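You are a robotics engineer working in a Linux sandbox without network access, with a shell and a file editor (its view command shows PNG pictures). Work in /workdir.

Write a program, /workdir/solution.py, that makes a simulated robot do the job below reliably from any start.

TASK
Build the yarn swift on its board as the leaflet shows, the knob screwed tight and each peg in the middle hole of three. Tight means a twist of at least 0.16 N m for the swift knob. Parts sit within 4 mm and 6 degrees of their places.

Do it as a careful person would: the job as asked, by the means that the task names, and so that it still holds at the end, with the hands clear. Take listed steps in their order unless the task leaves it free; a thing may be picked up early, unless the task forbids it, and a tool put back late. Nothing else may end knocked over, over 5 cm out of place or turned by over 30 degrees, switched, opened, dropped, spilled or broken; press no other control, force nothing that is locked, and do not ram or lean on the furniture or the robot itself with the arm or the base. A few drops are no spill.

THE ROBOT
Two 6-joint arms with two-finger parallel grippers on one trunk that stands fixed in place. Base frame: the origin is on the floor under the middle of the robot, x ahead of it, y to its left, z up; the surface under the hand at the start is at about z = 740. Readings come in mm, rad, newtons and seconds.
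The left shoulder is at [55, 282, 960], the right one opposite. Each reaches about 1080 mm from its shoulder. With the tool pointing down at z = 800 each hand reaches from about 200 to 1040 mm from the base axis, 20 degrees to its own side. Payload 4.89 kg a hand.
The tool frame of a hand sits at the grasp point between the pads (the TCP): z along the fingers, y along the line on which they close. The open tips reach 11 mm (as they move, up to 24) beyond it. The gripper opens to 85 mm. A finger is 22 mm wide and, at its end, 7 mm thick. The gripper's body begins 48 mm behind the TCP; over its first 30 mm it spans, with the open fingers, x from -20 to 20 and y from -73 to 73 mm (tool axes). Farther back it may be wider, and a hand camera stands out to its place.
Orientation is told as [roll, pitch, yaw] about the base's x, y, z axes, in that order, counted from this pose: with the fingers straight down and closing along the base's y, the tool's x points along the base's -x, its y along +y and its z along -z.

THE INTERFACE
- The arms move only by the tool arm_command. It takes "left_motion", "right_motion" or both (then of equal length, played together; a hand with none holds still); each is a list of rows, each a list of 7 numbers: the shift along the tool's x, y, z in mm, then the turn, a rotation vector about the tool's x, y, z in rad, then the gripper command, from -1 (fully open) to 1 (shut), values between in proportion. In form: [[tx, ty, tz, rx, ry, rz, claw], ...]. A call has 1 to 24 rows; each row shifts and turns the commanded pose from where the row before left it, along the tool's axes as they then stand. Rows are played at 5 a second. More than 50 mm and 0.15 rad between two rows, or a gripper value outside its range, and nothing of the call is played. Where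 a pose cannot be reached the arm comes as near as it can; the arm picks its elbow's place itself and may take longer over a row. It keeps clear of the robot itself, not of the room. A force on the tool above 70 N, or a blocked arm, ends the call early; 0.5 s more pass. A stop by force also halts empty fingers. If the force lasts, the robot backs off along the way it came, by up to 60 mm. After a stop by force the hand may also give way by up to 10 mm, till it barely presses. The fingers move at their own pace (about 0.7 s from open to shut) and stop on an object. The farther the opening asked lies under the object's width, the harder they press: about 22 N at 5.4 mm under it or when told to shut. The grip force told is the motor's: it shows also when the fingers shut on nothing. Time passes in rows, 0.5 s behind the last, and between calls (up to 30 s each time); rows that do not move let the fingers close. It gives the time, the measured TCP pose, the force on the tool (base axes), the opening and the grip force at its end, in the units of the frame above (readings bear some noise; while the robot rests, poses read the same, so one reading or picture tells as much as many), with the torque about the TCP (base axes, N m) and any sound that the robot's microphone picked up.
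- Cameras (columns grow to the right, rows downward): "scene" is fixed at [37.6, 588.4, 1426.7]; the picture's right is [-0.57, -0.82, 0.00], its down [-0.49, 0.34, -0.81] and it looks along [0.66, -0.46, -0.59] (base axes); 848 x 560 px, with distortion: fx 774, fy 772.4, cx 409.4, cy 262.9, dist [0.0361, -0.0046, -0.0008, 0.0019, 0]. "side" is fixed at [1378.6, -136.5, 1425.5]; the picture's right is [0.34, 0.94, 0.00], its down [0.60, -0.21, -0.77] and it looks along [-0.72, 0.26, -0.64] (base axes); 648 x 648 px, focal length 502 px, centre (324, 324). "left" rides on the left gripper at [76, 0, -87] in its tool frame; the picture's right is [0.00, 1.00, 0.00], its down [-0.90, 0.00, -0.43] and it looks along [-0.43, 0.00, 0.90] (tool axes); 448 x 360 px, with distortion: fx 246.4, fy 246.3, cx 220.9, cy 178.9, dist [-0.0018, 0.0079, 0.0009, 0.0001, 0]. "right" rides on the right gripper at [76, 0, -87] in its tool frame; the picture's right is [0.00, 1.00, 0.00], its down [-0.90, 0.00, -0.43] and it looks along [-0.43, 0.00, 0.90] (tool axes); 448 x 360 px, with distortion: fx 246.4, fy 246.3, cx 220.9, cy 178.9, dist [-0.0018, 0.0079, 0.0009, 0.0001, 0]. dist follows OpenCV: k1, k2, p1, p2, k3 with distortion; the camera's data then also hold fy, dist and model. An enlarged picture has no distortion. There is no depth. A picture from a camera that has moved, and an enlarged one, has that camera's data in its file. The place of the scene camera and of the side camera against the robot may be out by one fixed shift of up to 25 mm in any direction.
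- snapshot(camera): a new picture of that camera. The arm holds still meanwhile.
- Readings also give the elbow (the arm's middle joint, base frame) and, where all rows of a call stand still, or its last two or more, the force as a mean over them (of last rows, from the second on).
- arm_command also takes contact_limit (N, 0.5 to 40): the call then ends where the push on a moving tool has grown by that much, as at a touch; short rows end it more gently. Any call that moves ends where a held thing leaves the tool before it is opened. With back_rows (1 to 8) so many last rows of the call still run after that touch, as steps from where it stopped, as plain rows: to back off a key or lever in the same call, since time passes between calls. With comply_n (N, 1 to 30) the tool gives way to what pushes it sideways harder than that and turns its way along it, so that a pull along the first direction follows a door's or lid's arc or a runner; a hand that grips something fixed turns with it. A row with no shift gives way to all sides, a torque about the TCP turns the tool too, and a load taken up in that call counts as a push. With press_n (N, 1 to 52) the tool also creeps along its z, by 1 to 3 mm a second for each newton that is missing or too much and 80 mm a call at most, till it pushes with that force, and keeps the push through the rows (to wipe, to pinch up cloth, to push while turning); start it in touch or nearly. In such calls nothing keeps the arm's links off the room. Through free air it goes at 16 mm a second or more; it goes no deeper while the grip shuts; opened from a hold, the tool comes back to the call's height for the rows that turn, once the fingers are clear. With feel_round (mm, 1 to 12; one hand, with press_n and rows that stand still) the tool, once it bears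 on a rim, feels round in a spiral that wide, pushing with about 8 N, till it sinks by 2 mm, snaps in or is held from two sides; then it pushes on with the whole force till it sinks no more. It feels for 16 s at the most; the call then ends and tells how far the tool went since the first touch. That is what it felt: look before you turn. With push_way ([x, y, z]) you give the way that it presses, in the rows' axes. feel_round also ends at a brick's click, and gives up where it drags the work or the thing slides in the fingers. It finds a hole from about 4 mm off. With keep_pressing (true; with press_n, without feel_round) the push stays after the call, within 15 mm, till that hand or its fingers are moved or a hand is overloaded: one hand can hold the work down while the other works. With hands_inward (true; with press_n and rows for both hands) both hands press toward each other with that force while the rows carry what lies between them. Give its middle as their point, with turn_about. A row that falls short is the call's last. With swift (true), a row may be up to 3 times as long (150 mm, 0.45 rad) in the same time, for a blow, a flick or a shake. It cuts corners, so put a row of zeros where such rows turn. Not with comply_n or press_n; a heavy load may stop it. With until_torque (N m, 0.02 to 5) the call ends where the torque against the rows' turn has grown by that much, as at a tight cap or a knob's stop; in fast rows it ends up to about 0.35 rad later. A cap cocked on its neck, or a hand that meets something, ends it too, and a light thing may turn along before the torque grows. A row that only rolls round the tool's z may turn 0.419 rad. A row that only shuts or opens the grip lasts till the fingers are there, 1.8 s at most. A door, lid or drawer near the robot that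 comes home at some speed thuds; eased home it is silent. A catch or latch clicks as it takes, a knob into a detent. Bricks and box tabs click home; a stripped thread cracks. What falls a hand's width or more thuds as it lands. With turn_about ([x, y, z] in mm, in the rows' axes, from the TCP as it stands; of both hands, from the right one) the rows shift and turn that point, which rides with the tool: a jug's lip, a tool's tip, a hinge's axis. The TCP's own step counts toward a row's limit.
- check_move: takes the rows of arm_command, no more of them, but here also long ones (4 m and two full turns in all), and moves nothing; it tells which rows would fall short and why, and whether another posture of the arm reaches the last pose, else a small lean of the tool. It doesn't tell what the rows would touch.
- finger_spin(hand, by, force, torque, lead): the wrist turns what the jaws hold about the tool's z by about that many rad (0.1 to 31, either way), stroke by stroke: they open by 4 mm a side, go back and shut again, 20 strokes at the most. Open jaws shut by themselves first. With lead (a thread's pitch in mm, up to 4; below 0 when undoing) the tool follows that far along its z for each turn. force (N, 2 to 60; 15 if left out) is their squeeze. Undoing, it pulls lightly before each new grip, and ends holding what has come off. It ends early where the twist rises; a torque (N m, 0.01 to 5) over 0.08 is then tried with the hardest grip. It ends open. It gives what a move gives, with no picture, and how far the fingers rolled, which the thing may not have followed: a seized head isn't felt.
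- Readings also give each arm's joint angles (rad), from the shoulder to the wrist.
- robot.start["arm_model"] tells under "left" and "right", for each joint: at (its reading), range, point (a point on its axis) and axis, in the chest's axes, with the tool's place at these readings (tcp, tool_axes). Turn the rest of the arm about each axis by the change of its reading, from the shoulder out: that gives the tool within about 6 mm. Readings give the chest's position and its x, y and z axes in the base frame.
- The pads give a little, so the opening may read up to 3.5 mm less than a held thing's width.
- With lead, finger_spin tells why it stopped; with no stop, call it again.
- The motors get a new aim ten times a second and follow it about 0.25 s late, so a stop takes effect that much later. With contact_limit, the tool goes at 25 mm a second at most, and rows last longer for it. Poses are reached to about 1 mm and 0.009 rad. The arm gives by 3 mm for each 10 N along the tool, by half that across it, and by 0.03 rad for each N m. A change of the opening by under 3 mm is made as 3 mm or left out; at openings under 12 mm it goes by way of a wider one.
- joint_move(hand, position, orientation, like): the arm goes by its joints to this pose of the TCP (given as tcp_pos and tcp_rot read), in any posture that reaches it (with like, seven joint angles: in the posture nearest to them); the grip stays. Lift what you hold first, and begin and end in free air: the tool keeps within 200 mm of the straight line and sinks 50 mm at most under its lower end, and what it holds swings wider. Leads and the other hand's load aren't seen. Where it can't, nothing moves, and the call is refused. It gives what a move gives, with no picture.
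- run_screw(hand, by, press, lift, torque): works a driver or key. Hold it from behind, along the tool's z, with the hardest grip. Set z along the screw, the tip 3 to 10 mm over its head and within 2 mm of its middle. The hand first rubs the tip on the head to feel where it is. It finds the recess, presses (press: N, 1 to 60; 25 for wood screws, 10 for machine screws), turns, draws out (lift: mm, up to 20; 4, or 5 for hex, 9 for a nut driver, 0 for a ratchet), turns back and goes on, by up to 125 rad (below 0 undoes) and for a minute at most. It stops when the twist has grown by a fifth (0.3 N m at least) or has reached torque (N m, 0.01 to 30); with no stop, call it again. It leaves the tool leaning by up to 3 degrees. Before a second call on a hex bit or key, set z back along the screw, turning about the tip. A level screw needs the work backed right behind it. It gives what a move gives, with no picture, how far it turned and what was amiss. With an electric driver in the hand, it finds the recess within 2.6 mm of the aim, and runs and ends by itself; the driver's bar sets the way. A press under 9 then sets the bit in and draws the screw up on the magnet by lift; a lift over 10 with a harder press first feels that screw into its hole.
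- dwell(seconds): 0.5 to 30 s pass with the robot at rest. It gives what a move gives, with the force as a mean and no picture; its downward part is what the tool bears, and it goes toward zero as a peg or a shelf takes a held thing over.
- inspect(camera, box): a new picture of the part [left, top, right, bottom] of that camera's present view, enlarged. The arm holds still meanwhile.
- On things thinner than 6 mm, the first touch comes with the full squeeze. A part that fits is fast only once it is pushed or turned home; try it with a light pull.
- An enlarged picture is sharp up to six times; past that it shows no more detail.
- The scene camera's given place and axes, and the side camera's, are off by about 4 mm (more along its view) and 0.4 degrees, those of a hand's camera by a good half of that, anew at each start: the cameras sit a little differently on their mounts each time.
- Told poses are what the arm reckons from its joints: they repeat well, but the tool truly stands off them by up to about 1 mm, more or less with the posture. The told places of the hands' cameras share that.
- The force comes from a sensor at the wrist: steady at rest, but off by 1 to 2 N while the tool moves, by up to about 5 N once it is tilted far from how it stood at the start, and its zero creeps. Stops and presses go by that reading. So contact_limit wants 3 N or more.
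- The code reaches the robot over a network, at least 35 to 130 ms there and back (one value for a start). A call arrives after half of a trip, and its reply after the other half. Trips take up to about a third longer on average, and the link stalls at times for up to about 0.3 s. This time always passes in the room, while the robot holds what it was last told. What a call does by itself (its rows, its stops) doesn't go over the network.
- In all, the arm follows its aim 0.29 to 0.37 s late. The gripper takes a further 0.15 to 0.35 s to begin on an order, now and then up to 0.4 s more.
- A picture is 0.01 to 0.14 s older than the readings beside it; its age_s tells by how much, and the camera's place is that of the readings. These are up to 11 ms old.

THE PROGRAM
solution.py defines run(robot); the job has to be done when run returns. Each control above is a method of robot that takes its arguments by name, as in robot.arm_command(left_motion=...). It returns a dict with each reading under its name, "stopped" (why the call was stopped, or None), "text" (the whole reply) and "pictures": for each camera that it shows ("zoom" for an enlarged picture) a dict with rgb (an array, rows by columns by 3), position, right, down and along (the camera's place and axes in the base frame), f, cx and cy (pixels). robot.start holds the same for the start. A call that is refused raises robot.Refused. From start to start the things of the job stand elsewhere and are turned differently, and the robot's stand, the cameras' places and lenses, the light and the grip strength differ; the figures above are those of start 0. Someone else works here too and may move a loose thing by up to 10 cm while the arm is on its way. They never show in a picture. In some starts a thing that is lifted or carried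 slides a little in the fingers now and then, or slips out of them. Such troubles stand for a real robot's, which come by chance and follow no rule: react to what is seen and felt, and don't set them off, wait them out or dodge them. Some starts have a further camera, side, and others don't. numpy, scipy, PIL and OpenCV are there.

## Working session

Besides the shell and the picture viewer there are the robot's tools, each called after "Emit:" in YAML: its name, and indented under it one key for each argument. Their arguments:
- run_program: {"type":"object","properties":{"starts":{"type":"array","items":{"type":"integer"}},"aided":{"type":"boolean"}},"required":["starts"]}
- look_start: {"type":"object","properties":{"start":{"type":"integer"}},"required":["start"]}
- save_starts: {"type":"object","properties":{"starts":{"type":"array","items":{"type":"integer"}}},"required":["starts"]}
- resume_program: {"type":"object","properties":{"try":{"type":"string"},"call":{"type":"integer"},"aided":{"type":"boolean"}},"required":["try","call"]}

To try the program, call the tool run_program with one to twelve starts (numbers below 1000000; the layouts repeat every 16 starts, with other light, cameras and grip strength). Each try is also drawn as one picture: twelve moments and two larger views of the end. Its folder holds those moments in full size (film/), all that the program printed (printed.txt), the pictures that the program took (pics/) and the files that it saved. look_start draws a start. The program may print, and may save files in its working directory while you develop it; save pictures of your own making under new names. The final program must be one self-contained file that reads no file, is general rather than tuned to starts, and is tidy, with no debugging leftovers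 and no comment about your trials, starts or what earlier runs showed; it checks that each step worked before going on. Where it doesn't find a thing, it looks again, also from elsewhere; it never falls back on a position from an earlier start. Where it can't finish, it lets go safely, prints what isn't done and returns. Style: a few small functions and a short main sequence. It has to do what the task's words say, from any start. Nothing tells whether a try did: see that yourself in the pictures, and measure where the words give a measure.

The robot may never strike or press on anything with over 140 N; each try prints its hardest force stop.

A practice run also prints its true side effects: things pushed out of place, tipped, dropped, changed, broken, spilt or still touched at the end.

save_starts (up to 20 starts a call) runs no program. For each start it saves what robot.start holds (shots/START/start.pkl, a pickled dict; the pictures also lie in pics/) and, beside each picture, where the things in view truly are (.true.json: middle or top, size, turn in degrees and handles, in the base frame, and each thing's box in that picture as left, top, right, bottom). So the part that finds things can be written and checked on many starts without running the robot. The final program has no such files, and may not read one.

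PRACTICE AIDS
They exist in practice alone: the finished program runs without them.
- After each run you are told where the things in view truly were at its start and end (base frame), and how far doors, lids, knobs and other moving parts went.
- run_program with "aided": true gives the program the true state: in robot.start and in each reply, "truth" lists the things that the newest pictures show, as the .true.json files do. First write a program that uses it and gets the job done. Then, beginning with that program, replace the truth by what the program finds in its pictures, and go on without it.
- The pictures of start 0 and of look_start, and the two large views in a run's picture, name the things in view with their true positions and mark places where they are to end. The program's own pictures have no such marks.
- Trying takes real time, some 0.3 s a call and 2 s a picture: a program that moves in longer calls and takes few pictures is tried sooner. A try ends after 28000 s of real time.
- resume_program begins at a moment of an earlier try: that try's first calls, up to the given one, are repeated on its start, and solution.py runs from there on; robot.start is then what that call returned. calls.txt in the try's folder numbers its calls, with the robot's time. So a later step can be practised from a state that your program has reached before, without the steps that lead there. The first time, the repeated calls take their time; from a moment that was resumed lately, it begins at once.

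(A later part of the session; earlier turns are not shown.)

```bash
cd /workdir && cat src/g_steps.py; cat dev/wrap.py; cat mk.sh chaos.sh
```

```text
# ---------------------------------------------------------------- handling parts

PRESS = 8
SNUG, TIGHT = 0.1, 0.22
LAST_BIT = 32


def swivel(pose, centre, degrees):
    """Poses that take the tool round an upright axis."""
    return [shift(*centre) @ turn(Z, part) @ shift(*-centre) @ pose
            for part in np.linspace(0, degrees, int(abs(degrees) / 8.2) + 2)[1:]]


def squeeze(hand, kind):
    hand.jaws(0)
    if all(abs(hand.width - width) > 3 for width in kind.widths):
        hand.jaws(kind.opening)
        raise Trouble(f'the jaws missed the {kind.name}')


def release(hand, opening):
    hand.jaws(opening)
    hand.load = None
    hand.glide(hand.pose @ shift(z=-STAND_OFF))


def reach(bench, hand, kind, stance, grip):
    """Look at a part from just behind the grip, and bring the open jaws round it. Gives its pose."""
    hand.jaws(kind.opening)
    bench.travel(hand, stance @ grip @ shift(z=-STAND_OFF))
    stance = sight(bench, hand, kind, stance)
    hand.glide(stance @ grip @ shift(z=-STAND_OFF + 15))
    if hand.play([stance @ grip], stride=5, contact_limit=6):
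        if distance(hand.pose, stance @ grip) > 3:
            raise Trouble(f'the fingers met something on their way to the {kind.name}')
        hand.move(shift(z=1.5) @ hand.pose)
    return stance


def take(bench, kind, plan):
    """Grip a part, and lift it unless it comes from the other hand."""
    hand, giver = plan.hand, bench.other(plan.hand)
    stance = reach(bench, hand, kind, plan.start, plan.grip)
    squeeze(hand, kind)
    kind.loose = [pose for pose in kind.loose if distance(pose, plan.start) > 1]
    hand.load, hand.held = kind, inverse(plan.grip)
    hand.held[[0, 2], 3] = (inverse(hand.pose) @ stance)[[0, 2], 3]
    if giver.load:
        release(giver, kind.opening)
    else:
        hand.move(shift(z=kind.entry + HOVER) @ hand.pose, stride=12)


def sight_load(hand, view):
    """Bring the held part's pose in the fingers up to date."""
    held, kind = hand.pose @ hand.held, hand.load
    guesses = [shift(z=-slide) @ hand.pose @ turn(Y, pitch) @ hand.held
               for slide in (0, 5, 10) for pitch in (0, 6, -6, 14, -14)]
    held, score = best_fit(kind.solids, guesses, view, enough=0.75, reach=3, slack=(2, 0.3, 2, 0.5, 2, 0.5),
                           axes=hand.pose[:3, :3])
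    if score < 0.5:
        raise Trouble(f'the {kind.name} is not seen in the fingers')
    hand.held = inverse(hand.pose) @ held


def aim(bench, hand):
    """Look at the held part and the swift. Gives the tool pose that puts the one in its seat on the other."""
    kind = hand.load
    seat = (bench.swift @ kind.seats[0])[:3, 3]
    around = carry(bench.swift, np.vstack([solid.points for solid in bench.built]))
    around = around[np.linalg.norm(around - seat, axis=1) < 90]
    view = hand.look(np.vstack([around, carry(hand.pose @ hand.held, kind.points)]), bench.screens())
    sight_load(hand, view)
    view.screens[1:] = bench.screens()
    sight_swift(bench, view, 12)
    seat = levelled(bench.swift @ kind.seats[0], (bench.swift @ kind.seats[0])[2, 3])
    return kind.nearest_stance(seat, hand.pose @ hand.held) @ inverse(hand.held)


def line_up(bench, hand):
    """Bring the held part to just over its seat. Gives the tool's height with the part in the seat."""
    kind = hand.load
    for share in (1, 0.6, 0.6, 0.6):
        seated = aim(bench, hand)
        over, foot = shift(z=kind.entry + 3) @ seated, carry(hand.held, kind.points[:, 2].min() * Z)
        gap = carry(over, foot) - carry(hand.pose, foot)
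        if np.degrees(np.linalg.norm(spin_of(inverse(hand.pose) @ over))) > 0.8:
            hand.move(over, stride=8)
        elif np.linalg.norm(gap * (1, 1, 0.2)) > 0.5:
            hand.move(shift(*share * gap) @ hand.pose, stride=8)
        else:
            break
    return seated[2, 3]


def insert(bench, hand):
    """Lower the held part into its seat, stirring it lightly where it catches, and see that it went in."""
    height = line_up(bench, hand)
    for radius in (0, 0.7, 1.2, 1.8):
        if radius:
            circle = [carry(turn(Z, way), (radius, 0, -0.5)) for way in range(0, 361, 45)]
            hand.move(*(shift(*step) @ hand.pose for step in [*circle, (0, 0, -0.5)]))
        hand.play([shift(z=height + 0.3 - hand.pose[2, 3]) @ hand.pose], stride=2, contact_limit=5)
        if hand.pose[2, 3] < height + 2.5:
            break
    if distance(hand.pose, aim(bench, hand)) > 3.5:
        raise Trouble(f'the {hand.load.name} did not go in')


def put(bench, hand, goal):
    """Take the held part to its seat, put it in and let go."""
    kind = hand.load
    hover = shift(z=kind.entry + HOVER) @ goal @ inverse(hand.held)
    bench.travel(hand, hover)
    for tries_left in (3, 2, 1, 0):
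        try:
            insert(bench, hand)
            break
        except Trouble:
            if not tries_left or not hand.holding():
                raise
            hand.move(shift(z=hover[2, 3] - hand.pose[2, 3]) @ hand.pose, stride=8)
    release(hand, kind.opening)
    kind.loose.append(sight(bench, hand, kind, bench.swift @ kind.seats[0]))


def set_down(bench, hand, goal):
    """Lower the held part to a free place till it touches, and let go."""
    kind = hand.load
    bench.travel(hand, shift(z=HOVER) @ goal @ inverse(hand.held))
    hand.play([shift(z=-HOVER - 1) @ hand.pose], stride=2, contact_limit=4)
    release(hand, kind.opening)
    kind.loose.append(goal)


def drag(bench, kind, pose):
    """Press the shut fingertips lightly on a part that can't be gripped, and slide it into the open."""
    step = choose_slide(bench, kind, pose)
    hand, tool = choose_touch(bench, kind, pose, step)
    hand.jaws(0)
    bench.travel(hand, shift(z=HOVER) @ tool)
    if hand.play([shift(z=-HOVER) @ tool], stride=2, contact_limit=4):
        hand.play([shift(*step) @ hand.pose], stride=3, press_n=5, push_way=(-hand.pose[2, :3]).tolist())
    hand.move(shift(z=2 * HOVER) @ hand.pose, stride=8)
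    hand.jaws(kind.opening)


def best_stroke(bench, kind, pose):
    """The hand, grip and first stance from which the knob can be turned farthest, and how far that is."""
    stances = np.array([pose @ turn(Z, -spin) for spin in range(0, 720, 6)])
    relief, strokes = bench.relief(), []
    for hand, grip in itertools.product(bench.hands, kind.grips[::len(DEPTHS)]):
        if angle(grip[:3, 2], -Z) < 30:
            costs = effort(hand, stances @ grip, kind)
            free = [cost < np.inf and relief.headroom(hand.body(tool, kind.opening)) > 2
                    for tool, cost in zip(stances @ grip, costs)]
            runs = [list(run) for clear, run in itertools.groupby(range(len(free)), free.__getitem__) if clear]
            strokes += [(len(run) - 10 * costs[run].mean(), hand, grip, stances[run[0]], 6 * len(run) - 6)
                        for run in runs if len(run) > 10]
    if not strokes:
        raise Trouble('no hand can turn the knob')
    return max(strokes, key=lambda stroke: stroke[0])[1:]


def wind(hand, centre, span):
    """Turn the gripped knob by span at most: briskly while it runs free, then bit by bit. Tells if it is tight."""
    slack = hand.twist
    hand.move(*swivel(hand.pose, centre, -4))
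    if hand.twist - slack < SNUG:
        if hand.play(swivel(hand.pose, centre, LAST_BIT - span), until_torque=SNUG):
            hand.move(shift(z=-PRESS) @ hand.pose, stride=3)
        elif hand.twist - slack < SNUG:
            return False
    for _ in range(4, LAST_BIT, 4):
        before = hand.twist
        hand.move(*swivel(hand.pose, centre, -4))
        if min(before, hand.twist) - slack > TIGHT:
            return True
    return False


def tighten(bench, kind):
    """Screw the knob down till it is tight, pressing the base to the board so that it can't turn along."""
    hand, grip, stance, span = best_stroke(bench, kind, bench.swift @ KNOB_HOME)
    rise = kind.loose[0][2, 3] - stance[2, 3]
    knob = reach(bench, hand, kind, shift(z=rise) @ stance, shift(z=-rise) @ grip)
    start = hand.pose
    for _ in range(3600 // (span - LAST_BIT)):
        squeeze(hand, kind)
        hand.move(shift(z=-PRESS) @ hand.pose, stride=3)
        tight = wind(hand, knob[:3, 3], span)
        hand.move(shift(z=PRESS - 1) @ hand.pose, stride=3)
        if tight:
            release(hand, kind.opening)
            return sight(bench, hand, kind, bench.swift @ KNOB_HOME)
        hand.jaws(kind.opening)
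        hand.glide(start)
    raise Trouble('the knob does not get tight')


def is_seated(bench, kind, pose):
    seat = bench.swift @ kind.seats[0]
    x, y, z = pose[:3, 3] - seat[:3, 3]
    sunk = seat[2, 3] - (bench.swift @ KNOB_HOME)[2, 3] if kind.solids is KNOB else 0
    return np.hypot(x, y) < 5 and -4 - sunk < z < 4 and angle(pose[:3, 2], Z) < 8


def fetch(bench, kind, plan):
    """Take a part, passing it from hand to hand till it is held from its top. Gives the plan that then holds."""
    take(bench, kind, plan)
    while plan.goal is None:
        plan, offer = choose_meeting(bench, kind, plan.hand, plan.grip)
        bench.travel(bench.other(plan.hand), offer)
        take(bench, kind, plan)
    return plan


def install(bench, kind):
    """Get one part of this kind into the next empty seat, by way of the board if it lies awkwardly."""
    for _ in range(5):
        if not kind.loose:
            raise Trouble(f'no {kind.name} is seen')
        for pose in kind.loose:
            if is_seated(bench, kind, pose):
                return bench.build_in(kind, tighten(bench, kind) if kind.solids is KNOB else pose)
        plan = choose(bench, kind)
        if plan:
            plan = fetch(bench, kind, plan)
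            if is_seated(bench, kind, plan.goal):
                put(bench, plan.hand, plan.goal)
                continue
            set_down(bench, plan.hand, plan.goal)
        else:
            drag(bench, kind, kind.loose[0])
        survey(bench)
    raise Trouble(f'the {kind.name} is not in its place')


def square_up(bench):
    """Turn the finished cross back square to the board, if it has spun."""
    cross = Kind('cross', bench.built, [], 0, [28], [(80, 0, 41), (-80, 0, 41)])
    for _ in range(8):
        hand = bench.next_viewpoint()
        sight_swift(bench, hand.look(carry(bench.swift, cross.points), bench.screens()), 90)
        skew = (heading_of(bench.swift) - heading_of(bench.board) + 90) % 180 - 90
        if abs(skew) < 1.3:
            return
        ways = holds(bench, cross, bench.swift, itertools.product(bench.hands, range(len(cross.grips))))
        if not ways:
            break
        (hand, number), (_, stance) = min(ways.items(), key=lambda way: way[1][0] + cross.weakness[way[0][1]])
        stance = reach(bench, hand, cross, stance, cross.grips[number])
        squeeze(hand, cross)
        hand.move(*swivel(hand.pose, stance[:3, 3], -np.clip(skew, -20, 20)), stride=3)
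        bench.swift = bench.swift @ turn(Z, -np.clip(skew, -20, 20))
        release(hand, cross.opening)
    raise Trouble('the cross is not square to the board')


# ---------------------------------------------------------------- the job

def free_hands(bench):
    """Draw empty hands back, and set down what a hand still holds."""
    for hand in bench.hands:
        if not hand.holding() and distance(hand.pose, hand.home) > 30:
            release(hand, hand.opening or hand.width + 16)
    for hand in bench.hands:
        if hand.load:
            kind = hand.load
            hand.glide(shift(z=kind.entry + HOVER) @ hand.pose)
            places = [stance for place in free_places(bench, kind) for stance in kind.stances(place)]
            costs = effort(hand, np.array(places) @ inverse(hand.held), kind)
            set_down(bench, hand, places[costs.argmin()])


def park(bench):
    free_hands(bench)
    for hand in bench.hands:
        bench.travel(hand, hand.home)


def persist(bench, step, *args):
    """Do a step; after a mishap free the hands, look round afresh and try again."""
    for attempt in range(8):
        try:
            if attempt:
                free_hands(bench)
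                if args:
                    survey(bench)
            return step(bench, *args)
        except (Trouble, bench.hands[0].robot.Refused) as trouble:
            print(f'Mishap: {trouble}.')
    raise Trouble('too many mishaps')


def run(robot):
    bench = Bench(robot)
    try:
        for step in (calibrate, find_board, survey):
            persist(bench, step)
        for kind in bench.empty_seats():
            persist(bench, install, kind)
        persist(bench, square_up)
        print('The yarn swift is built.')
    except Trouble:
        print('Not done:', ', '.join(kind.name for kind in bench.empty_seats()) or 'squaring the cross')
    with contextlib.suppress(Trouble):
        persist(bench, park)

# ======== development wrapper ========
import time as _time, traceback as _tb, pickle as _pk, sys as _sys
np.set_printoptions(precision=2, suppress=True, linewidth=200)
_L = open('log.txt', 'w', buffering=1); _S = dict(n=0, clock=0, truth=[], fits=[], depth=0)
def _log(*a): print('%6.1f' % _S['clock'], *a, file=_L)
def _ps(T): return '%s tilt %.1f hd %.1f' % (np.round(T[:3, 3], 1), angle(T[:3, 2], Z), heading_of(T))
def _name(solids):
    for k, v in dict(washer=WASHER, pale=PALE_ARM, dark=DARK_ARM, knob=KNOB, peg=PEG, pads=PADS).items():
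        if v is solids: return k
    return 'base'
class _Robot:
    def __init__(s, r): s.r = r; s.start = r.start; s.Refused = r.Refused
    def __getattr__(s, name):
        def call(**kw):
            _S['calls'] = _S.get('calls', 0) + 1
            r = getattr(s.r, name)(**kw)
            _S['clock'] = r.get('clock', _S['clock'])
            if 'truth' in r and r['truth']: _S['truth'] = r['truth']
            if name == 'inspect': _S['n'] += 1; _S.setdefault('truths', {})[_S['n']] = _S['truth']
            if name == 'arm_command':
                h = [k for k in kw if k.endswith('motion')][0]; rows = kw[h]; h = h[:-7]
                _log('   cmd', h[0], len(rows), {k: v for k, v in kw.items() if 'motion' not in k} or '', r[h + '_tcp_pos'], 'w', r[h + '_gripper_width'], 'f', r[h + '_wrist_force'], 'mz', r[h + '_moment'][2], 'q4 %.2f q7 %.2f' % (r[h + '_joint angles'][3], r[h + '_joint angles'][6]), 'STOP ' + r['stopped'][:90] if r['stopped'] else '',
                     [l[:150] for l in r['text'].split('\n') if l.strip() and not l.startswith(('left_', 'right_', 'clock', 'chest', 'stopped')) and 'joints allow' not in l] or '')
            return r
        return call
_fit, _best = fit, best_fit
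def _note(solids, guess, view, res, how):
    pose, score = res; nm = _name(solids)
    if pose is None: return
    tr = [t for t in _S['truth'] if nm in t['name'] and 'centre' in t]; err = ''
    if tr:
        c = pose[:3, 3] + (31.5 * Z if nm == 'base' else 0)
        t = min(tr, key=lambda t: np.linalg.norm(np.array(t['centre']) - c)); err = 'err %s true tilt %s yaw %s' % (np.round(c - t['centre'], 1), t.get('tilt'), t.get('yaw'))
        if nm == 'base': err += ' pale %s' % [(t['yaw'], t['tilt']) for t in _S['truth'] if 'pale' in t['name']]
    _log('  fit#%d %s %.2f' % (_S['n'], nm, score), _ps(pose), 'moved', np.round(pose[:3, 3] - guess[:3, 3], 1), err)
    _S['fits'].append(dict(n=_S['n'], name=nm, pose=pose, guess=guess, score=score, how=how, camera=view.camera, f=view.focal, c=view.centre, caller=_sys._getframe(2).f_code.co_name,
        solids=[(s.corners, s.tint, s.hollow) for s in solids] if nm == 'base' else None, truth=tr,
        screens=[('self' if so is solids else [(s.corners, s.tint, s.hollow) for s in so], p) for so, p in view.screens]))
    _S.setdefault('pics', {})[_S['n']] = view.raw
_vi = View.__init__
def _vinit(s, picture, *a):
    _vi(s, picture, *a); s.raw = picture['rgb']
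    if _sys._getframe(2).f_code.co_name == 'survey':
        b = _sys._getframe(2).f_locals['bench']
        _S.setdefault('surveys', []).append(dict(n=_S['n'], clock=_S['clock'], rgb=s.raw, f=s.focal, c=s.centre, camera=s.camera, board=b.board, swift=b.swift, left=len(b.empty_seats()), truth=_S['truth'], grip=s.screens[0][1], width=_sys._getframe(2).f_locals['hand'].width))
View.__init__ = _vinit
def fit(solids, pose, view, **how):
    res = _fit(solids, pose, view, **how)
    if not _S['depth']: _note(solids, pose, view, res, how)
    return res
def best_fit(solids, guesses, view, **how):
    _S['depth'] += 1
    try: res = _best(solids, guesses, view, **how)
    finally: _S['depth'] -= 1
    if len(guesses) and not _S['depth']: _note(solids, guesses[0], view, res, how)
    return res
_examine = examine
def examine(bench, hand, kind, hints):
    _S['depth'] += 1; look = hand.look; views = []
    hand.look = lambda *a: views.append(look(*a)) or views[0]
    try: res = _examine(bench, hand, kind, hints)
    finally: _S['depth'] -= 1; del hand.look
    _note(kind.solids, hints[0], views[0], res, {}); _S['fits'][-1]['caller'] = 'examine'
    return res
def _trace(name):
    f = globals()[name]
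    def g(*a, **k):
        _log('>', name, *[x.name for x in a if hasattr(x, 'name')])
        try: r = f(*a, **k)
        except Trouble as e: _log('!', name, e); raise
        if name == 'choose_slide': _log('  slide', r)
        if name == 'choose' and r: _log('  plan', r.hand.name, 'cost %.1f' % r.cost, 'inlean %.0f' % np.degrees(np.arctan2(-r.grip[0, 2], -r.grip[2, 2])), 'grip', np.round(r.grip[:3, 3], 1), 'from', _ps(r.start), 'to', _ps(r.goal) if r.goal is not None else None)
        if name == 'wind': _log('  twist %.2f' % a[0].twist)
        if name == 'best_stroke': _log('  stroke', r[0].name, 'lean %.0f' % angle(r[1][:3, 2], -Z), r[3])
        return r
    globals()[name] = g
for _n in 'calibrate find_board survey choose take put insert set_down best_stroke wind drag choose_slide tighten install square_up free_hands release line_up'.split(): _trace(_n)
def _save(bench):
    _pk.dump(dict(board=bench.board, swift=bench.swift, kinds=[(len(k.seats), k.loose) for k in bench.kinds], start=_S['start'], open=[h.opening for h in bench.hands],
                  mounts=[h.mount for h in bench.hands]), open('bench_%d.pkl' % _S['calls'], 'wb'))
    _log('SAVED', _S['calls'], [len(k.seats) for k in bench.kinds])
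def _load(robot, path):
    import glob
    near = [(abs(float(l.split()[0]) - robot.start['clock']), f[:-7] + 'bench_%s.pkl' % l.split()[2]) for f in glob.glob('/workdir/runs/%s*/log.txt' % path) for l in open(f) if ' SAVED ' in l]
    off, path = min(near); print('from', path, 'off %.1f' % off)
    d = _pk.load(open(path, 'rb')); now = robot.start; robot.start = _S['start'] = d['start']; bench = Bench(robot); bench.board = bench.swift = d['board']
    _S['calls'] = int(path.split('_')[-1][:-4])
    for k, (n, loose) in zip(bench.kinds, d['kinds']):
        while len(k.seats) > n: bench.build_in(k, bench.swift @ k.seats[0])
        k.loose = loose
    bench.swift = d['swift']; r = robot.dwell(seconds=0.5)
    for h, m, o in zip(bench.hands, d['mounts'], d['open']): h.mount, h.opening = m, o; h.note(r)
    return bench
_install = install
def install(bench, kind):
    _save(bench); return _install(bench, kind)
_run = run
def run(robot):
    t = _time.time(); _S['start'] = {k: v for k, v in robot.start.items() if k != 'pictures'}
    if robot.start['clock'] < 1: _S['start']['pictures'] = {k: robot.start['pictures'][k] for k in ('left', 'right')}
    try: _run(_Robot(robot))
    except Exception: _log(_tb.format_exc()); print(_tb.format_exc()[-700:])
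    print('clock %.0f real %.0f pics %d' % (_S['clock'], _time.time() - t, _S['n']))
    _pk.dump((_S['fits'], _S.get('pics', {})), open('fits.pkl', 'wb')); _pk.dump(_S.get('surveys'), open('surveys.pkl', 'wb'))
#!/bin/bash
cd /workdir; { for f in src/[a-y]_*.py; do cat $f; echo; done; } | python -c "
import sys,re; s=sys.stdin.read(); s=re.sub(r'\n{4,}','\n\n\n',s); s=re.sub(r'\n+(# -{20})',r'\n\n\n\1',s); sys.stdout.write(s.rstrip()+'\n')" > final.py
if [ "$1" = final ]; then cp final.py solution.py; else cat final.py dev/wrap.py $2 > solution.py; fi
python -m py_compile solution.py && wc -l final.py
#!/bin/bash
cd /workdir; sed "s#= DROPS#= $1#" dev/chaos.py > /tmp/chaos.py; ./mk.sh x "/tmp/chaos.py $2"
```

```bash
cd /workdir && cat dev/chaos.py; cat dev/drops.py; cat summ.py; cat dev/lib.py; cat dev/p6.py; ls runs | tail -30
```

```text
# ======== forced drops, for practising recovery ========
_CH = dict(rng=None, count=collections.Counter())
_DROPS = DROPS
_put = put
def put(bench, hand, goal):
    kind = hand.load; robot = hand.robot
    if _CH['rng'] is None: _CH['rng'] = np.random.default_rng(int(abs(robot.start['left_tcp_pos'][0]) * 10 + hand.lens['rgb'].sum()) % 100003 + _DROPS.get('seed', 0))
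    rng = _CH['rng']; key = kind.name, len(kind.seats)
    if _CH['count'][key] < _DROPS.get(kind.name, 0):
        _CH['count'][key] += 1
        poses = [hand.pose] + bench.route(hand, shift(z=kind.entry + HOVER) @ goal @ inverse(hand.held)); fine = []
        for a, b in itertools.pairwise(poses):
            n = int(distance(a, b) / 18) + 1; w = spin_of(inverse(a) @ b)
            if distance(a, b) > 1 or np.linalg.norm(w) > .02: fine += [frame(a[:3, :3] @ Rotation.from_rotvec(w * (i + 1) / n).as_matrix(), a[:3, 3] + (b - a)[:3, 3] * (i + 1) / n) for i in range(n)]
        k = int(rng.uniform(*_DROPS.get('range', (0.1, 1))) * len(fine)); first = max(k - 8, 0)
        if first: hand.move(*fine[:first])
        rows = [[*map(float, (inverse(a) @ b)[:3, 3]), *map(float, spin_of(inverse(a) @ b).clip(-.085, .085)), 1.0 if n < k - first - 1 else 1 - 2 * (kind.width + 12) / OPEN]
                for n, (a, b) in enumerate(itertools.pairwise([hand.pose] + fine[first:k + 4] + [fine[:k + 4][-1]] * 2))]
        hand.note(robot.arm_command(**{hand.name + '_motion': rows})); hand.opening = kind.width + 12; hand.load = None
        _log('! DROP', kind.name, 'at', np.round((fine[k] @ hand.held)[:3, 3] - bench.board[:3, 3]))
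        robot.dwell(seconds=4); T = [t for c in ('scene', hand.name) for t in robot.snapshot(camera=c)['truth'] if kind.name.split()[0] in t['name']]
        old = [p[:3, 3] for p in kind.loose] + [(bench.swift @ s)[:3, 3] for s in kind.filled]
        _log('! LANDED', *{'%s/%d/%d' % (np.rint(t['centre'] - bench.board[:3, 3]).astype(int), t['tilt'], t['yaw']) for t in T if all(np.linalg.norm(t['centre'] - p) > 6 for p in old)})
        raise Trouble('drop')
    return _put(bench, hand, goal)
import builtins as _bi
def print(*a, **k):
    if 'file' in k or not str(a[0]).startswith('Mishap'): _bi.print(*a, **k)
def persist(bench, step, *args):
    last, same, drops = None, 0, 0
    for attempt in range(12):
        try:
            if attempt:
                free_hands(bench)
                if args: survey(bench)
            return step(bench, *args)
        except (Trouble, bench.hands[0].robot.Refused) as trouble:
            _log('! MISHAP', trouble); same = same + 1 if str(trouble) == last != 'drop' else 0; last = str(trouble)
            if same >= _DROPS.get('patience', 1): break
    _log('! GAVE UP')
    if args and args[0].solids is PEG:
        free_hands(bench); args[0].seats.pop(0); args[0].loose = [p for p in args[0].loose if p[2, 2] > .9]; return
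    raise Trouble('too many mishaps')
if 'from' in _DROPS:
    def _run(robot):
        bench = _load(robot, _DROPS['from'])
        for kind in bench.empty_seats():
            if kind.name == _DROPS.get('until'): break
            persist(bench, install, kind)
elif 'until' in _DROPS:
    def square_up(bench): pass
    _inst3 = install
    def install(bench, kind):
        if kind.name == _DROPS['until']: _save(bench); raise KeyboardInterrupt
        return _inst3(bench, kind)
    _run1 = _run
    def _run(robot):
        try: _run1(robot)
        except KeyboardInterrupt: pass
import sys,glob,re
for d in sorted([d for a in sys.argv[1:] for d in glob.glob('/workdir/runs/%s*'%a)],key=lambda d:(d[:17],int(d.split('start')[1]))):
    print(d.split('/')[-1],end=' '); on=False
    for l in open(d+'/log.txt').read().split('\n'):
        m=re.match(r'\s*([\d.]+) (.*)',l)
        if not m:
            if l.strip(): print('\n   ',l[:150],end='')
            continue
        t,r=m.groups(); t=t.split('.')[0]
        if r.startswith('! DROP'): print('\n ',t,re.sub(r'\.?\s+',' ',r[7:]).replace('.]',']'),end=' '); on=True
        elif r.startswith('! LANDED'): print('>',re.sub(r'\s+',' ',r[9:]),end=' ')
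        elif r.startswith('! MISHAP') and 'drop' not in r: print('| %s !%s'%(t,r[9:]),end=' '); on=True
        elif r.startswith('! GAVE'): print('| GAVE UP',end=' ')
        elif not on: continue
        elif r.strip().startswith('plan'): w=r.split(); print('| %s%s%s'%(w[1][0],w[5].replace('-0','0'),' swap' if r.endswith('None') else ''),end=' ')
        elif r.startswith(('> set_down','> drag')): print(r.split()[1],end=' ')
        elif r.startswith('> put'): print('put',end=' ')
        elif r.startswith('> tighten'): print('tighten',end=' ')
        elif 'STOP' in r and 'force on the tool changed' not in r and 'torque grew' not in r: print('[%s %s]'%(t,r[r.index('STOP')+5:][:70]),end=' ')
    print()
#!/usr/bin/env python
"""compact summary of try folders: summ.py 011 [-v]"""
import sys,glob,re,collections,os
for d in sorted(glob.glob('/workdir/runs/%s*'%sys.argv[1]),key=lambda d:int(d.split('start')[1])):
    if not os.path.exists(d+'/log.txt'): print(d,'no log'); continue
    L=open(d+'/log.txt').read().split('\n'); n=int(d.split('start')[1])
    step=''; sc=collections.defaultdict(list); tw=[]; out=[]; fmax=0; plans=[]; last=None; stirs=0
    for i,l in enumerate(L):
        m=re.match(r'\s*([\d.]+) (.*)',l)
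        if not m:
            if l.strip(): out.append('   '+l[:160])
            continue
        t,r=m.groups()
        if r.startswith('> '): step=r[2:]
        elif r.startswith('! '):
            msg=r.split(' ',2)[2]
            if last!=(t,msg): out.append('   %s %s'%(t,r))
            last=(t,msg)
        elif 'fit#' in r:
            w=r.split()
            if not step.startswith(('survey','calib')): sc[w[1]].append(float(w[2]))
        elif r.strip().startswith('twist'): tw.append(r.split()[1])
        elif r.strip().startswith('plan'):
            w=r.split(); plans.append('%s%s'%(w[1][0],w[5]))
        elif r.strip().startswith('stroke'): plans.append('['+' '.join(r.split()[1:])+']')
        elif r.strip().startswith('cmd'):
            f=re.search(r' f \[([^\]]*)\]',r); F=sum(float(x)**2 for x in f.group(1).split(','))**.5
            if not step.startswith(('wind','best_stroke')): fmax=max(fmax,F)
            if 'STOP' in r and 'until_torque' not in r: out.append('   %s stop in %s z%s F%.1f'%(t,step,re.search(r'([\d.]+)\] w',r).group(1),F))
            x=re.search(r"\[['\"](.*)\]$",r)
            if x: out.append('   %s %s: %s'%(t,step,x.group(1)[:110]))
    print('%s L%d t=%s Fmax %.0f | %s | tw %s | min'%(os.path.basename(d),n%16,t,fmax,' '.join(plans),' '.join(tw[-2:])+'(%d)'%len(tw)),' '.join('%s %.2f'%(k[:4],min(v)) for k,v in sc.items()))
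    k=int(sys.argv[2]) if len(sys.argv)>2 else 8
    for o in out[:k]: print(o)
    if len(out)>k: print('   ... %d more'%(len(out)-k))
import sys,glob,pickle,json,numpy as np,cv2
sys.path.insert(0,'/workdir/dev')
for f in sorted(glob.glob('/workdir/src/[a-y]_*.py')): exec(compile(open(f).read(),f,'exec'))
np.set_printoptions(precision=2, suppress=True, linewidth=200)
from vlog import logpics
STARTS=[0,1,2,3,4,5,6,8,10,11,14,15]
def told(c): return frame(np.stack([c['right'],c['down'],c['along']],1),c['position'])
def loadpic(f):
    c=json.load(open(f+'.json')); c={k:(np.array(v) if isinstance(v,list) else v) for k,v in c.items()}
    c['rgb']=cv2.imread(f+'.png')[:,:,::-1].copy(); return c
def draw(view,items,k=2,gamma=.7,tag='',marks=True):
    im=cv2.resize((255*(np.clip(view.rgb[:,:,::-1],0,255)/255)**gamma).astype(np.uint8),None,fx=k,fy=k,interpolation=cv2.INTER_CUBIC)
    for solids,pose in items:
        P,O,T,_=outline(solids,pose,view.eye,view.shows)
        if len(P)==0: continue
        g,c=edges(view,P,O,T,.7)
        ok=(abs(g)<.35+view.grain(P))&(c>.15)
        for u,o in zip(view.pixels(P),ok): cv2.circle(im,tuple(int(16*((a+.5)*k-.5)) for a in u),int(16*max(.8,k*.55)),(0,255,0) if o or not marks else (0,0,255),-1,cv2.LINE_AA,4)
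    cv2.putText(im,tag,(3,16),0,.55,(0,255,255),1,cv2.LINE_AA)
    return im
def sheet(ims,cols,f='/workdir/v/m.png'):
    h=max(i.shape[0] for i in ims); w=max(i.shape[1] for i in ims)
    T=[np.pad(i,((0,h-i.shape[0]),(0,w-i.shape[1]),(0,0))) for i in ims]
    while len(T)%cols: T.append(np.zeros_like(T[0]))
    cv2.imwrite(f,np.vstack([np.hstack(T[k:k+cols]) for k in range(0,len(T),cols)]))
CAL=pickle.load(open('/workdir/dev/cal.pkl','rb'))
def gscreen(w): return gripper(round(w))[0]
def lview(n,entry):
    tag,h,c,p,R,w=entry
    cam=told(c)@CAL[n,h][0]
    return View(c,cam,[(gscreen(w),cam@inverse(CAL[n,h][1]))])
def tune(build,x0,cases,rounds=3,reach=1.5,verbose=True):
    """joint Gauss-Newton on the dimensions, poses refitted"""
    x=np.array(x0,float); poses=[c[1] for c in cases]
    for r in range(rounds):
        sol=build(x); alt=[build(x+.3*e) for e in np.eye(len(x))]
        A=np.eye(len(x))*3; b=np.zeros(len(x)); sc=[]
        for i,(v,T0,slack) in enumerate(cases):
            T,s=fit(sol,T0,v,reach=4,slack=slack); poses[i]=T; sc.append(s)
            P,O,Ti,_=outline(sol,T,v.eye,v.shows)
            if len(P)<10: continue
            g,c=edges(v,P,O,Ti,reach)
            J=[]
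            for a in alt:
                P2,O2,_,_=outline(a,T,v.eye,v.shows)
                rays=unit(P-v.eye); D=P2[None]-P[:,None]; D2=D-(D*rays[:,None]).sum(2,keepdims=True)*rays[:,None]
                k=(np.linalg.norm(D2,axis=2)+3*(1-O@O2.T)).argmin(1); d=D[np.arange(len(P)),k]
                J.append(np.clip((d*(O+O2[k])/2).sum(1)/.3,-1.5,1.5))
            L=np.hstack([np.array(J).T,O,np.cross(P-T[:3,3],O)])
            sg=.1+v.grain(P); w=c/(1+(g/(3*sg))**2)**2/(3*sg)**2
            H=L.T*w@L; h=L.T@(w*g); n=len(x)
            st=1/np.array([*slack[:3],*np.radians(slack[3:])])**2
            H[n:,n:]+=np.diag(st); h[n:]-=st*np.r_[T[:3,3]-T0[:3,3],spin_of(frame(T[:3,:3]@T0[:3,:3].T))]
            K=H[:n,n:]@np.linalg.inv(H[n:,n:]); A+=H[:n,:n]-K@H[n:,:n]; b+=h[:n]-K@h[n:]
        x+=np.clip(np.linalg.solve(A,b),-1,1)
        if verbose: print(x,'score %.2f min %.2f'%(np.mean(sc),np.min(sc)))
    return x,poses
def truths(th,k): return [t for t in th if k in t['name']]
MODELS=dict(washer=WASHER,pale=PALE_ARM,dark=DARK_ARM,knob=KNOB,peg=PEG,pads=PADS)
_FC={}
def fits(run):
    if run not in _FC:
        _FC.clear(); _FC[run]=pickle.load(open(f'/workdir/runs/{run}/fits.pkl','rb'))
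    return _FC[run]
def fview(run,f,screens=True):
    solids=MODELS.get(f['name']) or [Solid(*s) for s in f['solids']]
    sc=[(solids if isinstance(so,str) else [Solid(*s) for s in so],p) for so,p in f['screens']] if screens else []
    v=View(dict(rgb=fits(run)[1][f['n']],f=f['f'],cx=f['c'][0],cy=f['c'][1]),f['camera'],sc); v.raw=fits(run)[1][f['n']]
    return v,solids
def crop(v,pts,size=200,tag='',gamma=.6):
    at=v.pixels(pts); c=(at.min(0)+at.max(0))/2; r=np.ptp(at,axis=0).max()/2; k=size/2/r
    im=cv2.warpAffine(v.raw[:,:,::-1],np.array([[k,0,size/2-k*c[0]],[0,k,size/2-k*c[1]]]),(size,size),flags=cv2.INTER_CUBIC)
    im=(255*(im/255)**gamma).astype(np.uint8); cv2.putText(im,tag,(2,12),0,.4,(0,255,255),1,cv2.LINE_AA); return im
from p1 import *
def upto(b,n):
    for k in b.empty_seats()[:n]: k.loose=[]; b.build_in(k,b.swift@k.seats[0])
def case(n,done,ki,rel):
    b=fake(n); upto(b,done); k=b.kinds[ki]; k.loose=[b.board@rel]; out=''
    for r in range(3):
        t=time.time(); p=choose(b,k)
        if p: out+=' %s cost %.1f grip %s %s -> %s (%.0fs)'%(p.hand.name,p.cost,np.rint(p.grip[:3,3]),desc(p.hand,p.start@p.grip),None if p.goal is None else np.rint(p.goal[:3,3]-b.board[:3,3]),time.time()-t); break
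        try:
            s=choose_slide(b,k,k.loose[0]); h,tool=choose_touch(b,k,k.loose[0],s); out+=' slide %s %s (%.0fs)'%(np.rint(s),desc(h,tool),time.time()-t); k.loose=[shift(*s)@k.loose[0]]
        except Trouble as e: out+=' '+str(e); break
    print(n,k.name,np.rint(rel[:3,3]),out)
A=turn(Z,90)
if __name__=='__main__':
    case(12,1,1,shift(-150,10,9)@A); case(12,1,1,shift(-105,10,9)@A); case(12,2,2,shift(-230,10,-3)@A); case(12,1,1,shift(-180,10,27)@A)
    case(12,1,1,shift(27,0,36)@A@turn(X,156)); case(12,1,1,shift(20,0,38)@A@turn(X,131))
    L=turn(Y,90)
    case(3,7,4,shift(149,148,-3)@L); case(3,7,4,shift(300,-60,-3)@L); case(3,7,4,shift(125,-100,-3)@A@L); case(3,7,4,shift(-63,63,8)@turn(Z,45)@L); case(3,7,4,shift(0,-150,8)@L);case(3,7,4,shift(-20,-150,8)@A@L)
    case(3,7,4,shift(-24,-352,4)@turn(Z,-90)@turn(Y,101)); case(3,0,0,shift(136,-50,-7))
011_start14
011_start15
011_start2
011_start3
011_start4
011_start5
011_start6
011_start8
012_start0
012_start1
012_start12
012_start13
012_start14
012_start2
012_start7
012_start9
013_start64
013_start65
013_start66
013_start71
013_start73
013_start76
013_start77
013_start78
014_start12
014_start3
015_start3
016_start12
017_start3
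018_start12
```

```bash
cd /workdir && ./chaos.sh "{'pale arm':2,'dark arm':2,'until':'knob','range':(0,0.7),'seed':1,'patience':1}"
```

```text
1270 final.py
```

Emit:
run_program:
  starts: [1,4,9,13]
  aided: true

```text
start 1: the program ran to its end; ended at 1362 s after 654 calls; force stops 0; side effects: none; picture: runs/019_start1/film.png
truly, at the start (base frame, mm): bearing washer middle [856.0, 93.0, 757.0], turned -56.0 degrees; pale swift arm middle [685.0, -40.0, 761.0], turned -90.0 degrees; dark swift arm middle [585.0, -60.0, 760.0], turned 95.0 degrees; swift peg middle [735.0, 230.0, 797.0], turned -90.0 degrees; swift peg middle [805.0, 230.0, 797.0], turned -90.0 degrees; swift peg middle [735.0, -310.0, 797.0], turned -90.0 degrees; swift peg middle [805.0, -310.0, 797.0], turned -90.0 degrees; swift knob middle [894.0, -345.0, 768.0], turned -118.0 degrees; swift board middle [755.0, -40.0, 755.0], turned -90.0 degrees; swift base middle [805.0, -40.0, 783.0], turned -90.0 degrees
truly, at the end (base frame, mm): bearing washer middle [805.0, -41.0, 779.0], turned -114.0 degrees; pale swift arm middle [672.0, -40.0, 761.0], turned -91.0 degrees; dark swift arm middle [585.0, -60.0, 760.0], turned 95.0 degrees; swift peg middle [735.0, 230.0, 797.0], turned -90.0 degrees; swift peg middle [805.0, 230.0, 797.0], turned -90.0 degrees; swift peg middle [735.0, -310.0, 797.0], turned -90.0 degrees; swift peg middle [805.0, -310.0, 797.0], turned -90.0 degrees; swift knob middle [894.0, -345.0, 768.0], turned -118.0 degrees
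Not done: pale arm, dark arm, knob, peg, peg, peg, peg
clock 1362 real 1630 pics 396

start 4: the program ran to its end; ended at 727 s after 407 calls; force stops 0; side effects: none; picture: runs/019_start4/film.png
truly, at the start (base frame, mm): bearing washer middle [909.0, 325.0, 757.0], turned -80.0 degrees; pale swift arm middle [735.0, 110.0, 761.0], turned -90.0 degrees; dark swift arm middle [675.0, 110.0, 761.0], turned -90.0 degrees; swift peg middle [785.0, 380.0, 797.0], turned -90.0 degrees; swift peg middle [855.0, 380.0, 797.0], turned -90.0 degrees; swift peg middle [785.0, -160.0, 797.0], turned -90.0 degrees; swift peg middle [855.0, -160.0, 797.0], turned -90.0 degrees; swift knob middle [920.0, -40.0, 768.0], turned -90.0 degrees; swift board middle [805.0, 110.0, 755.0], turned -90.0 degrees; swift base middle [855.0, 110.0, 783.0], turned -90.0 degrees
truly, at the end (base frame, mm): bearing washer middle [854.0, 110.0, 779.0], turned -102.0 degrees; pale swift arm middle [855.0, 109.0, 793.0], turned 90.0 degrees; dark swift arm middle [855.0, 109.0, 793.0], turned 0.0 degrees; swift peg middle [785.0, 380.0, 797.0], turned -90.0 degrees; swift peg middle [855.0, 380.0, 797.0], turned -90.0 degrees; swift peg middle [785.0, -160.0, 797.0], turned -90.0 degrees; swift peg middle [855.0, -160.0, 797.0], turned -90.0 degrees; swift knob middle [920.0, -40.0, 768.0], turned -90.0 degrees; swift base middle [855.0, 110.0, 783.0], turned -90.0 degrees; swift board middle [805.0, 110.0, 755.0], turned -90.0 degrees
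clock 727 real 788 pics 204

start 9: the program ran to its end; ended at 419 s after 260 calls; force stops 0; side effects: none; picture: runs/019_start9/film.png
truly, at the start (base frame, mm): bearing washer middle [757.0, 262.0, 757.0], turned 140.0 degrees; pale swift arm middle [685.0, 110.0, 761.0], turned -90.0 degrees; dark swift arm middle [625.0, 110.0, 761.0], turned -90.0 degrees; swift peg middle [735.0, 380.0, 797.0], turned -90.0 degrees; swift peg middle [805.0, 380.0, 797.0], turned -90.0 degrees; swift peg middle [735.0, -160.0, 797.0], turned -90.0 degrees; swift peg middle [805.0, -160.0, 797.0], turned -90.0 degrees; swift knob middle [890.0, -74.0, 768.0], turned 61.0 degrees; swift board middle [755.0, 110.0, 755.0], turned -90.0 degrees; swift base middle [805.0, 110.0, 783.0], turned -90.0 degrees
truly, at the end (base frame, mm): bearing washer middle [804.0, 110.0, 779.0], turned 108.0 degrees; pale swift arm middle [804.0, 110.0, 793.0], turned -88.0 degrees; dark swift arm middle [804.0, 110.0, 793.0], turned 2.0 degrees; swift peg middle [735.0, 380.0, 797.0], turned -90.0 degrees; swift peg middle [805.0, 380.0, 797.0], turned -90.0 degrees; swift peg middle [735.0, -160.0, 797.0], turned -90.0 degrees; swift peg middle [805.0, -160.0, 797.0], turned -90.0 degrees; swift knob middle [890.0, -74.0, 768.0], turned 61.0 degrees; swift base middle [804.0, 110.0, 783.0], turned -90.0 degrees; swift board middle [755.0, 110.0, 755.0], turned -90.0 degrees
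clock 419 real 420 pics 122

start 13: the program ran to its end; ended at 595 s after 348 calls; force stops 0; side effects: none; picture: runs/019_start13/film.png
truly, at the start (base frame, mm): bearing washer middle [724.0, 94.0, 757.0], turned -38.0 degrees; pale swift arm middle [585.0, -40.0, 761.0], turned -90.0 degrees; dark swift arm middle [525.0, -40.0, 761.0], turned -90.0 degrees; swift peg middle [635.0, 230.0, 797.0], turned -90.0 degrees; swift peg middle [705.0, 230.0, 797.0], turned -90.0 degrees; swift peg middle [635.0, -310.0, 797.0], turned -90.0 degrees; swift peg middle [705.0, -310.0, 797.0], turned -90.0 degrees; swift knob middle [807.0, -180.0, 768.0], turned -34.0 degrees; swift board middle [655.0, -40.0, 755.0], turned -90.0 degrees; swift base middle [705.0, -40.0, 783.0], turned -90.0 degrees; orange t-shirt middle [631.0, 578.0, 772.0], its own corners (two of the hem, then the upper outer ends) [[636.0, 499.0, 741.0], [627.0, 571.0, 741.0], [729.0, 627.0, 741.0], [554.0, 523.0, 741.0]], the middle of its top edge [653.0, 662.0, 745.0], 20% lying open; leaflet middle [1029.0, 217.0, 873.0], turned -103.0 degrees
truly, at the end (base frame, mm): bearing washer middle [705.0, -40.0, 779.0], turned -18.0 degrees; pale swift arm middle [705.0, -40.0, 793.0], turned 90.0 degrees; dark swift arm middle [705.0, -41.0, 793.0], turned 179.0 degrees; swift peg middle [635.0, 230.0, 797.0], turned -90.0 degrees; swift peg middle [705.0, 230.0, 797.0], turned -90.0 degrees; swift peg middle [635.0, -310.0, 797.0], turned -90.0 degrees; swift peg middle [705.0, -310.0, 797.0], turned -90.0 degrees; swift knob middle [807.0, -180.0, 768.0], turned -34.0 degrees; swift base middle [705.0, -40.0, 783.0], turned -90.0 degrees; swift board middle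 [655.0, -40.0, 755.0], turned -90.0 degrees; orange t-shirt middle [631.0, 578.0, 772.0], its own corners (two of the hem, then the upper outer ends) [[636.0, 499.0, 741.0], [627.0, 571.0, 741.0], [729.0, 627.0, 741.0], [554.0, 523.0, 741.0]], the middle of its top edge [653.0, 662.0, 745.0], 20% lying open; leaflet middle [1029.0, 217.0, 873.0], turned -103.0 degrees
clock 594 real 615 pics 155
```

```bash
cd /workdir && python dev/drops.py 019
```

```text
019_start1 
  115 pale arm at [-60 -0 93] > [-119 1 8]/180/-91 drag drag drag drag drag | 758 !the pale arm is not in its place drag drag drag drag drag | 1344 !the pale arm is not in its place | GAVE UP 
019_start4 
  107 pale arm at [-45 -0 93] > [-121 -1 9]/180/-90 | l-180 swap 
  246 pale arm at [-146 -60 144] > [-172 -62 27]/0/91 | l0 put | 460 !no dark arm is seen | l0 
  535 dark arm at [-116 -9 105] > [-138 -8 9]/0/-75 | l0 
  598 dark arm at [-30 -8 104] > [-120 -63 9]/0/-60 | l0 put 
019_start9 
  99 pale arm at [-119 1 84] > [-120 0 9]/0/-90 | l0 
  166 pale arm at [-121 0 93] > [-121 -1 9]/0/-90 | l0 put | l0 
  292 dark arm at [-118 -9 105] > [-132 -11 9]/0/-73 | l0 
  349 dark arm at [-53 -11 104] > [-120 -51 9]/0/-64 | l0 put 
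019_start13 | 57 !the jaws missed the washer | l0 put | r0 
  168 pale arm at [-44 1 93] > [-122 5 9]/180/-97 | r-180 swap 
  282 pale arm at [-42 16 131] > [-128 20 9]/180/91 | r-180 swap put | r0 
  458 dark arm at [-179 0 90] > [-179 0 9]/0/-90 | r0 
  519 dark arm at [-102 9 165] > [-119 13 9]/0/-112 | r0 put 
```

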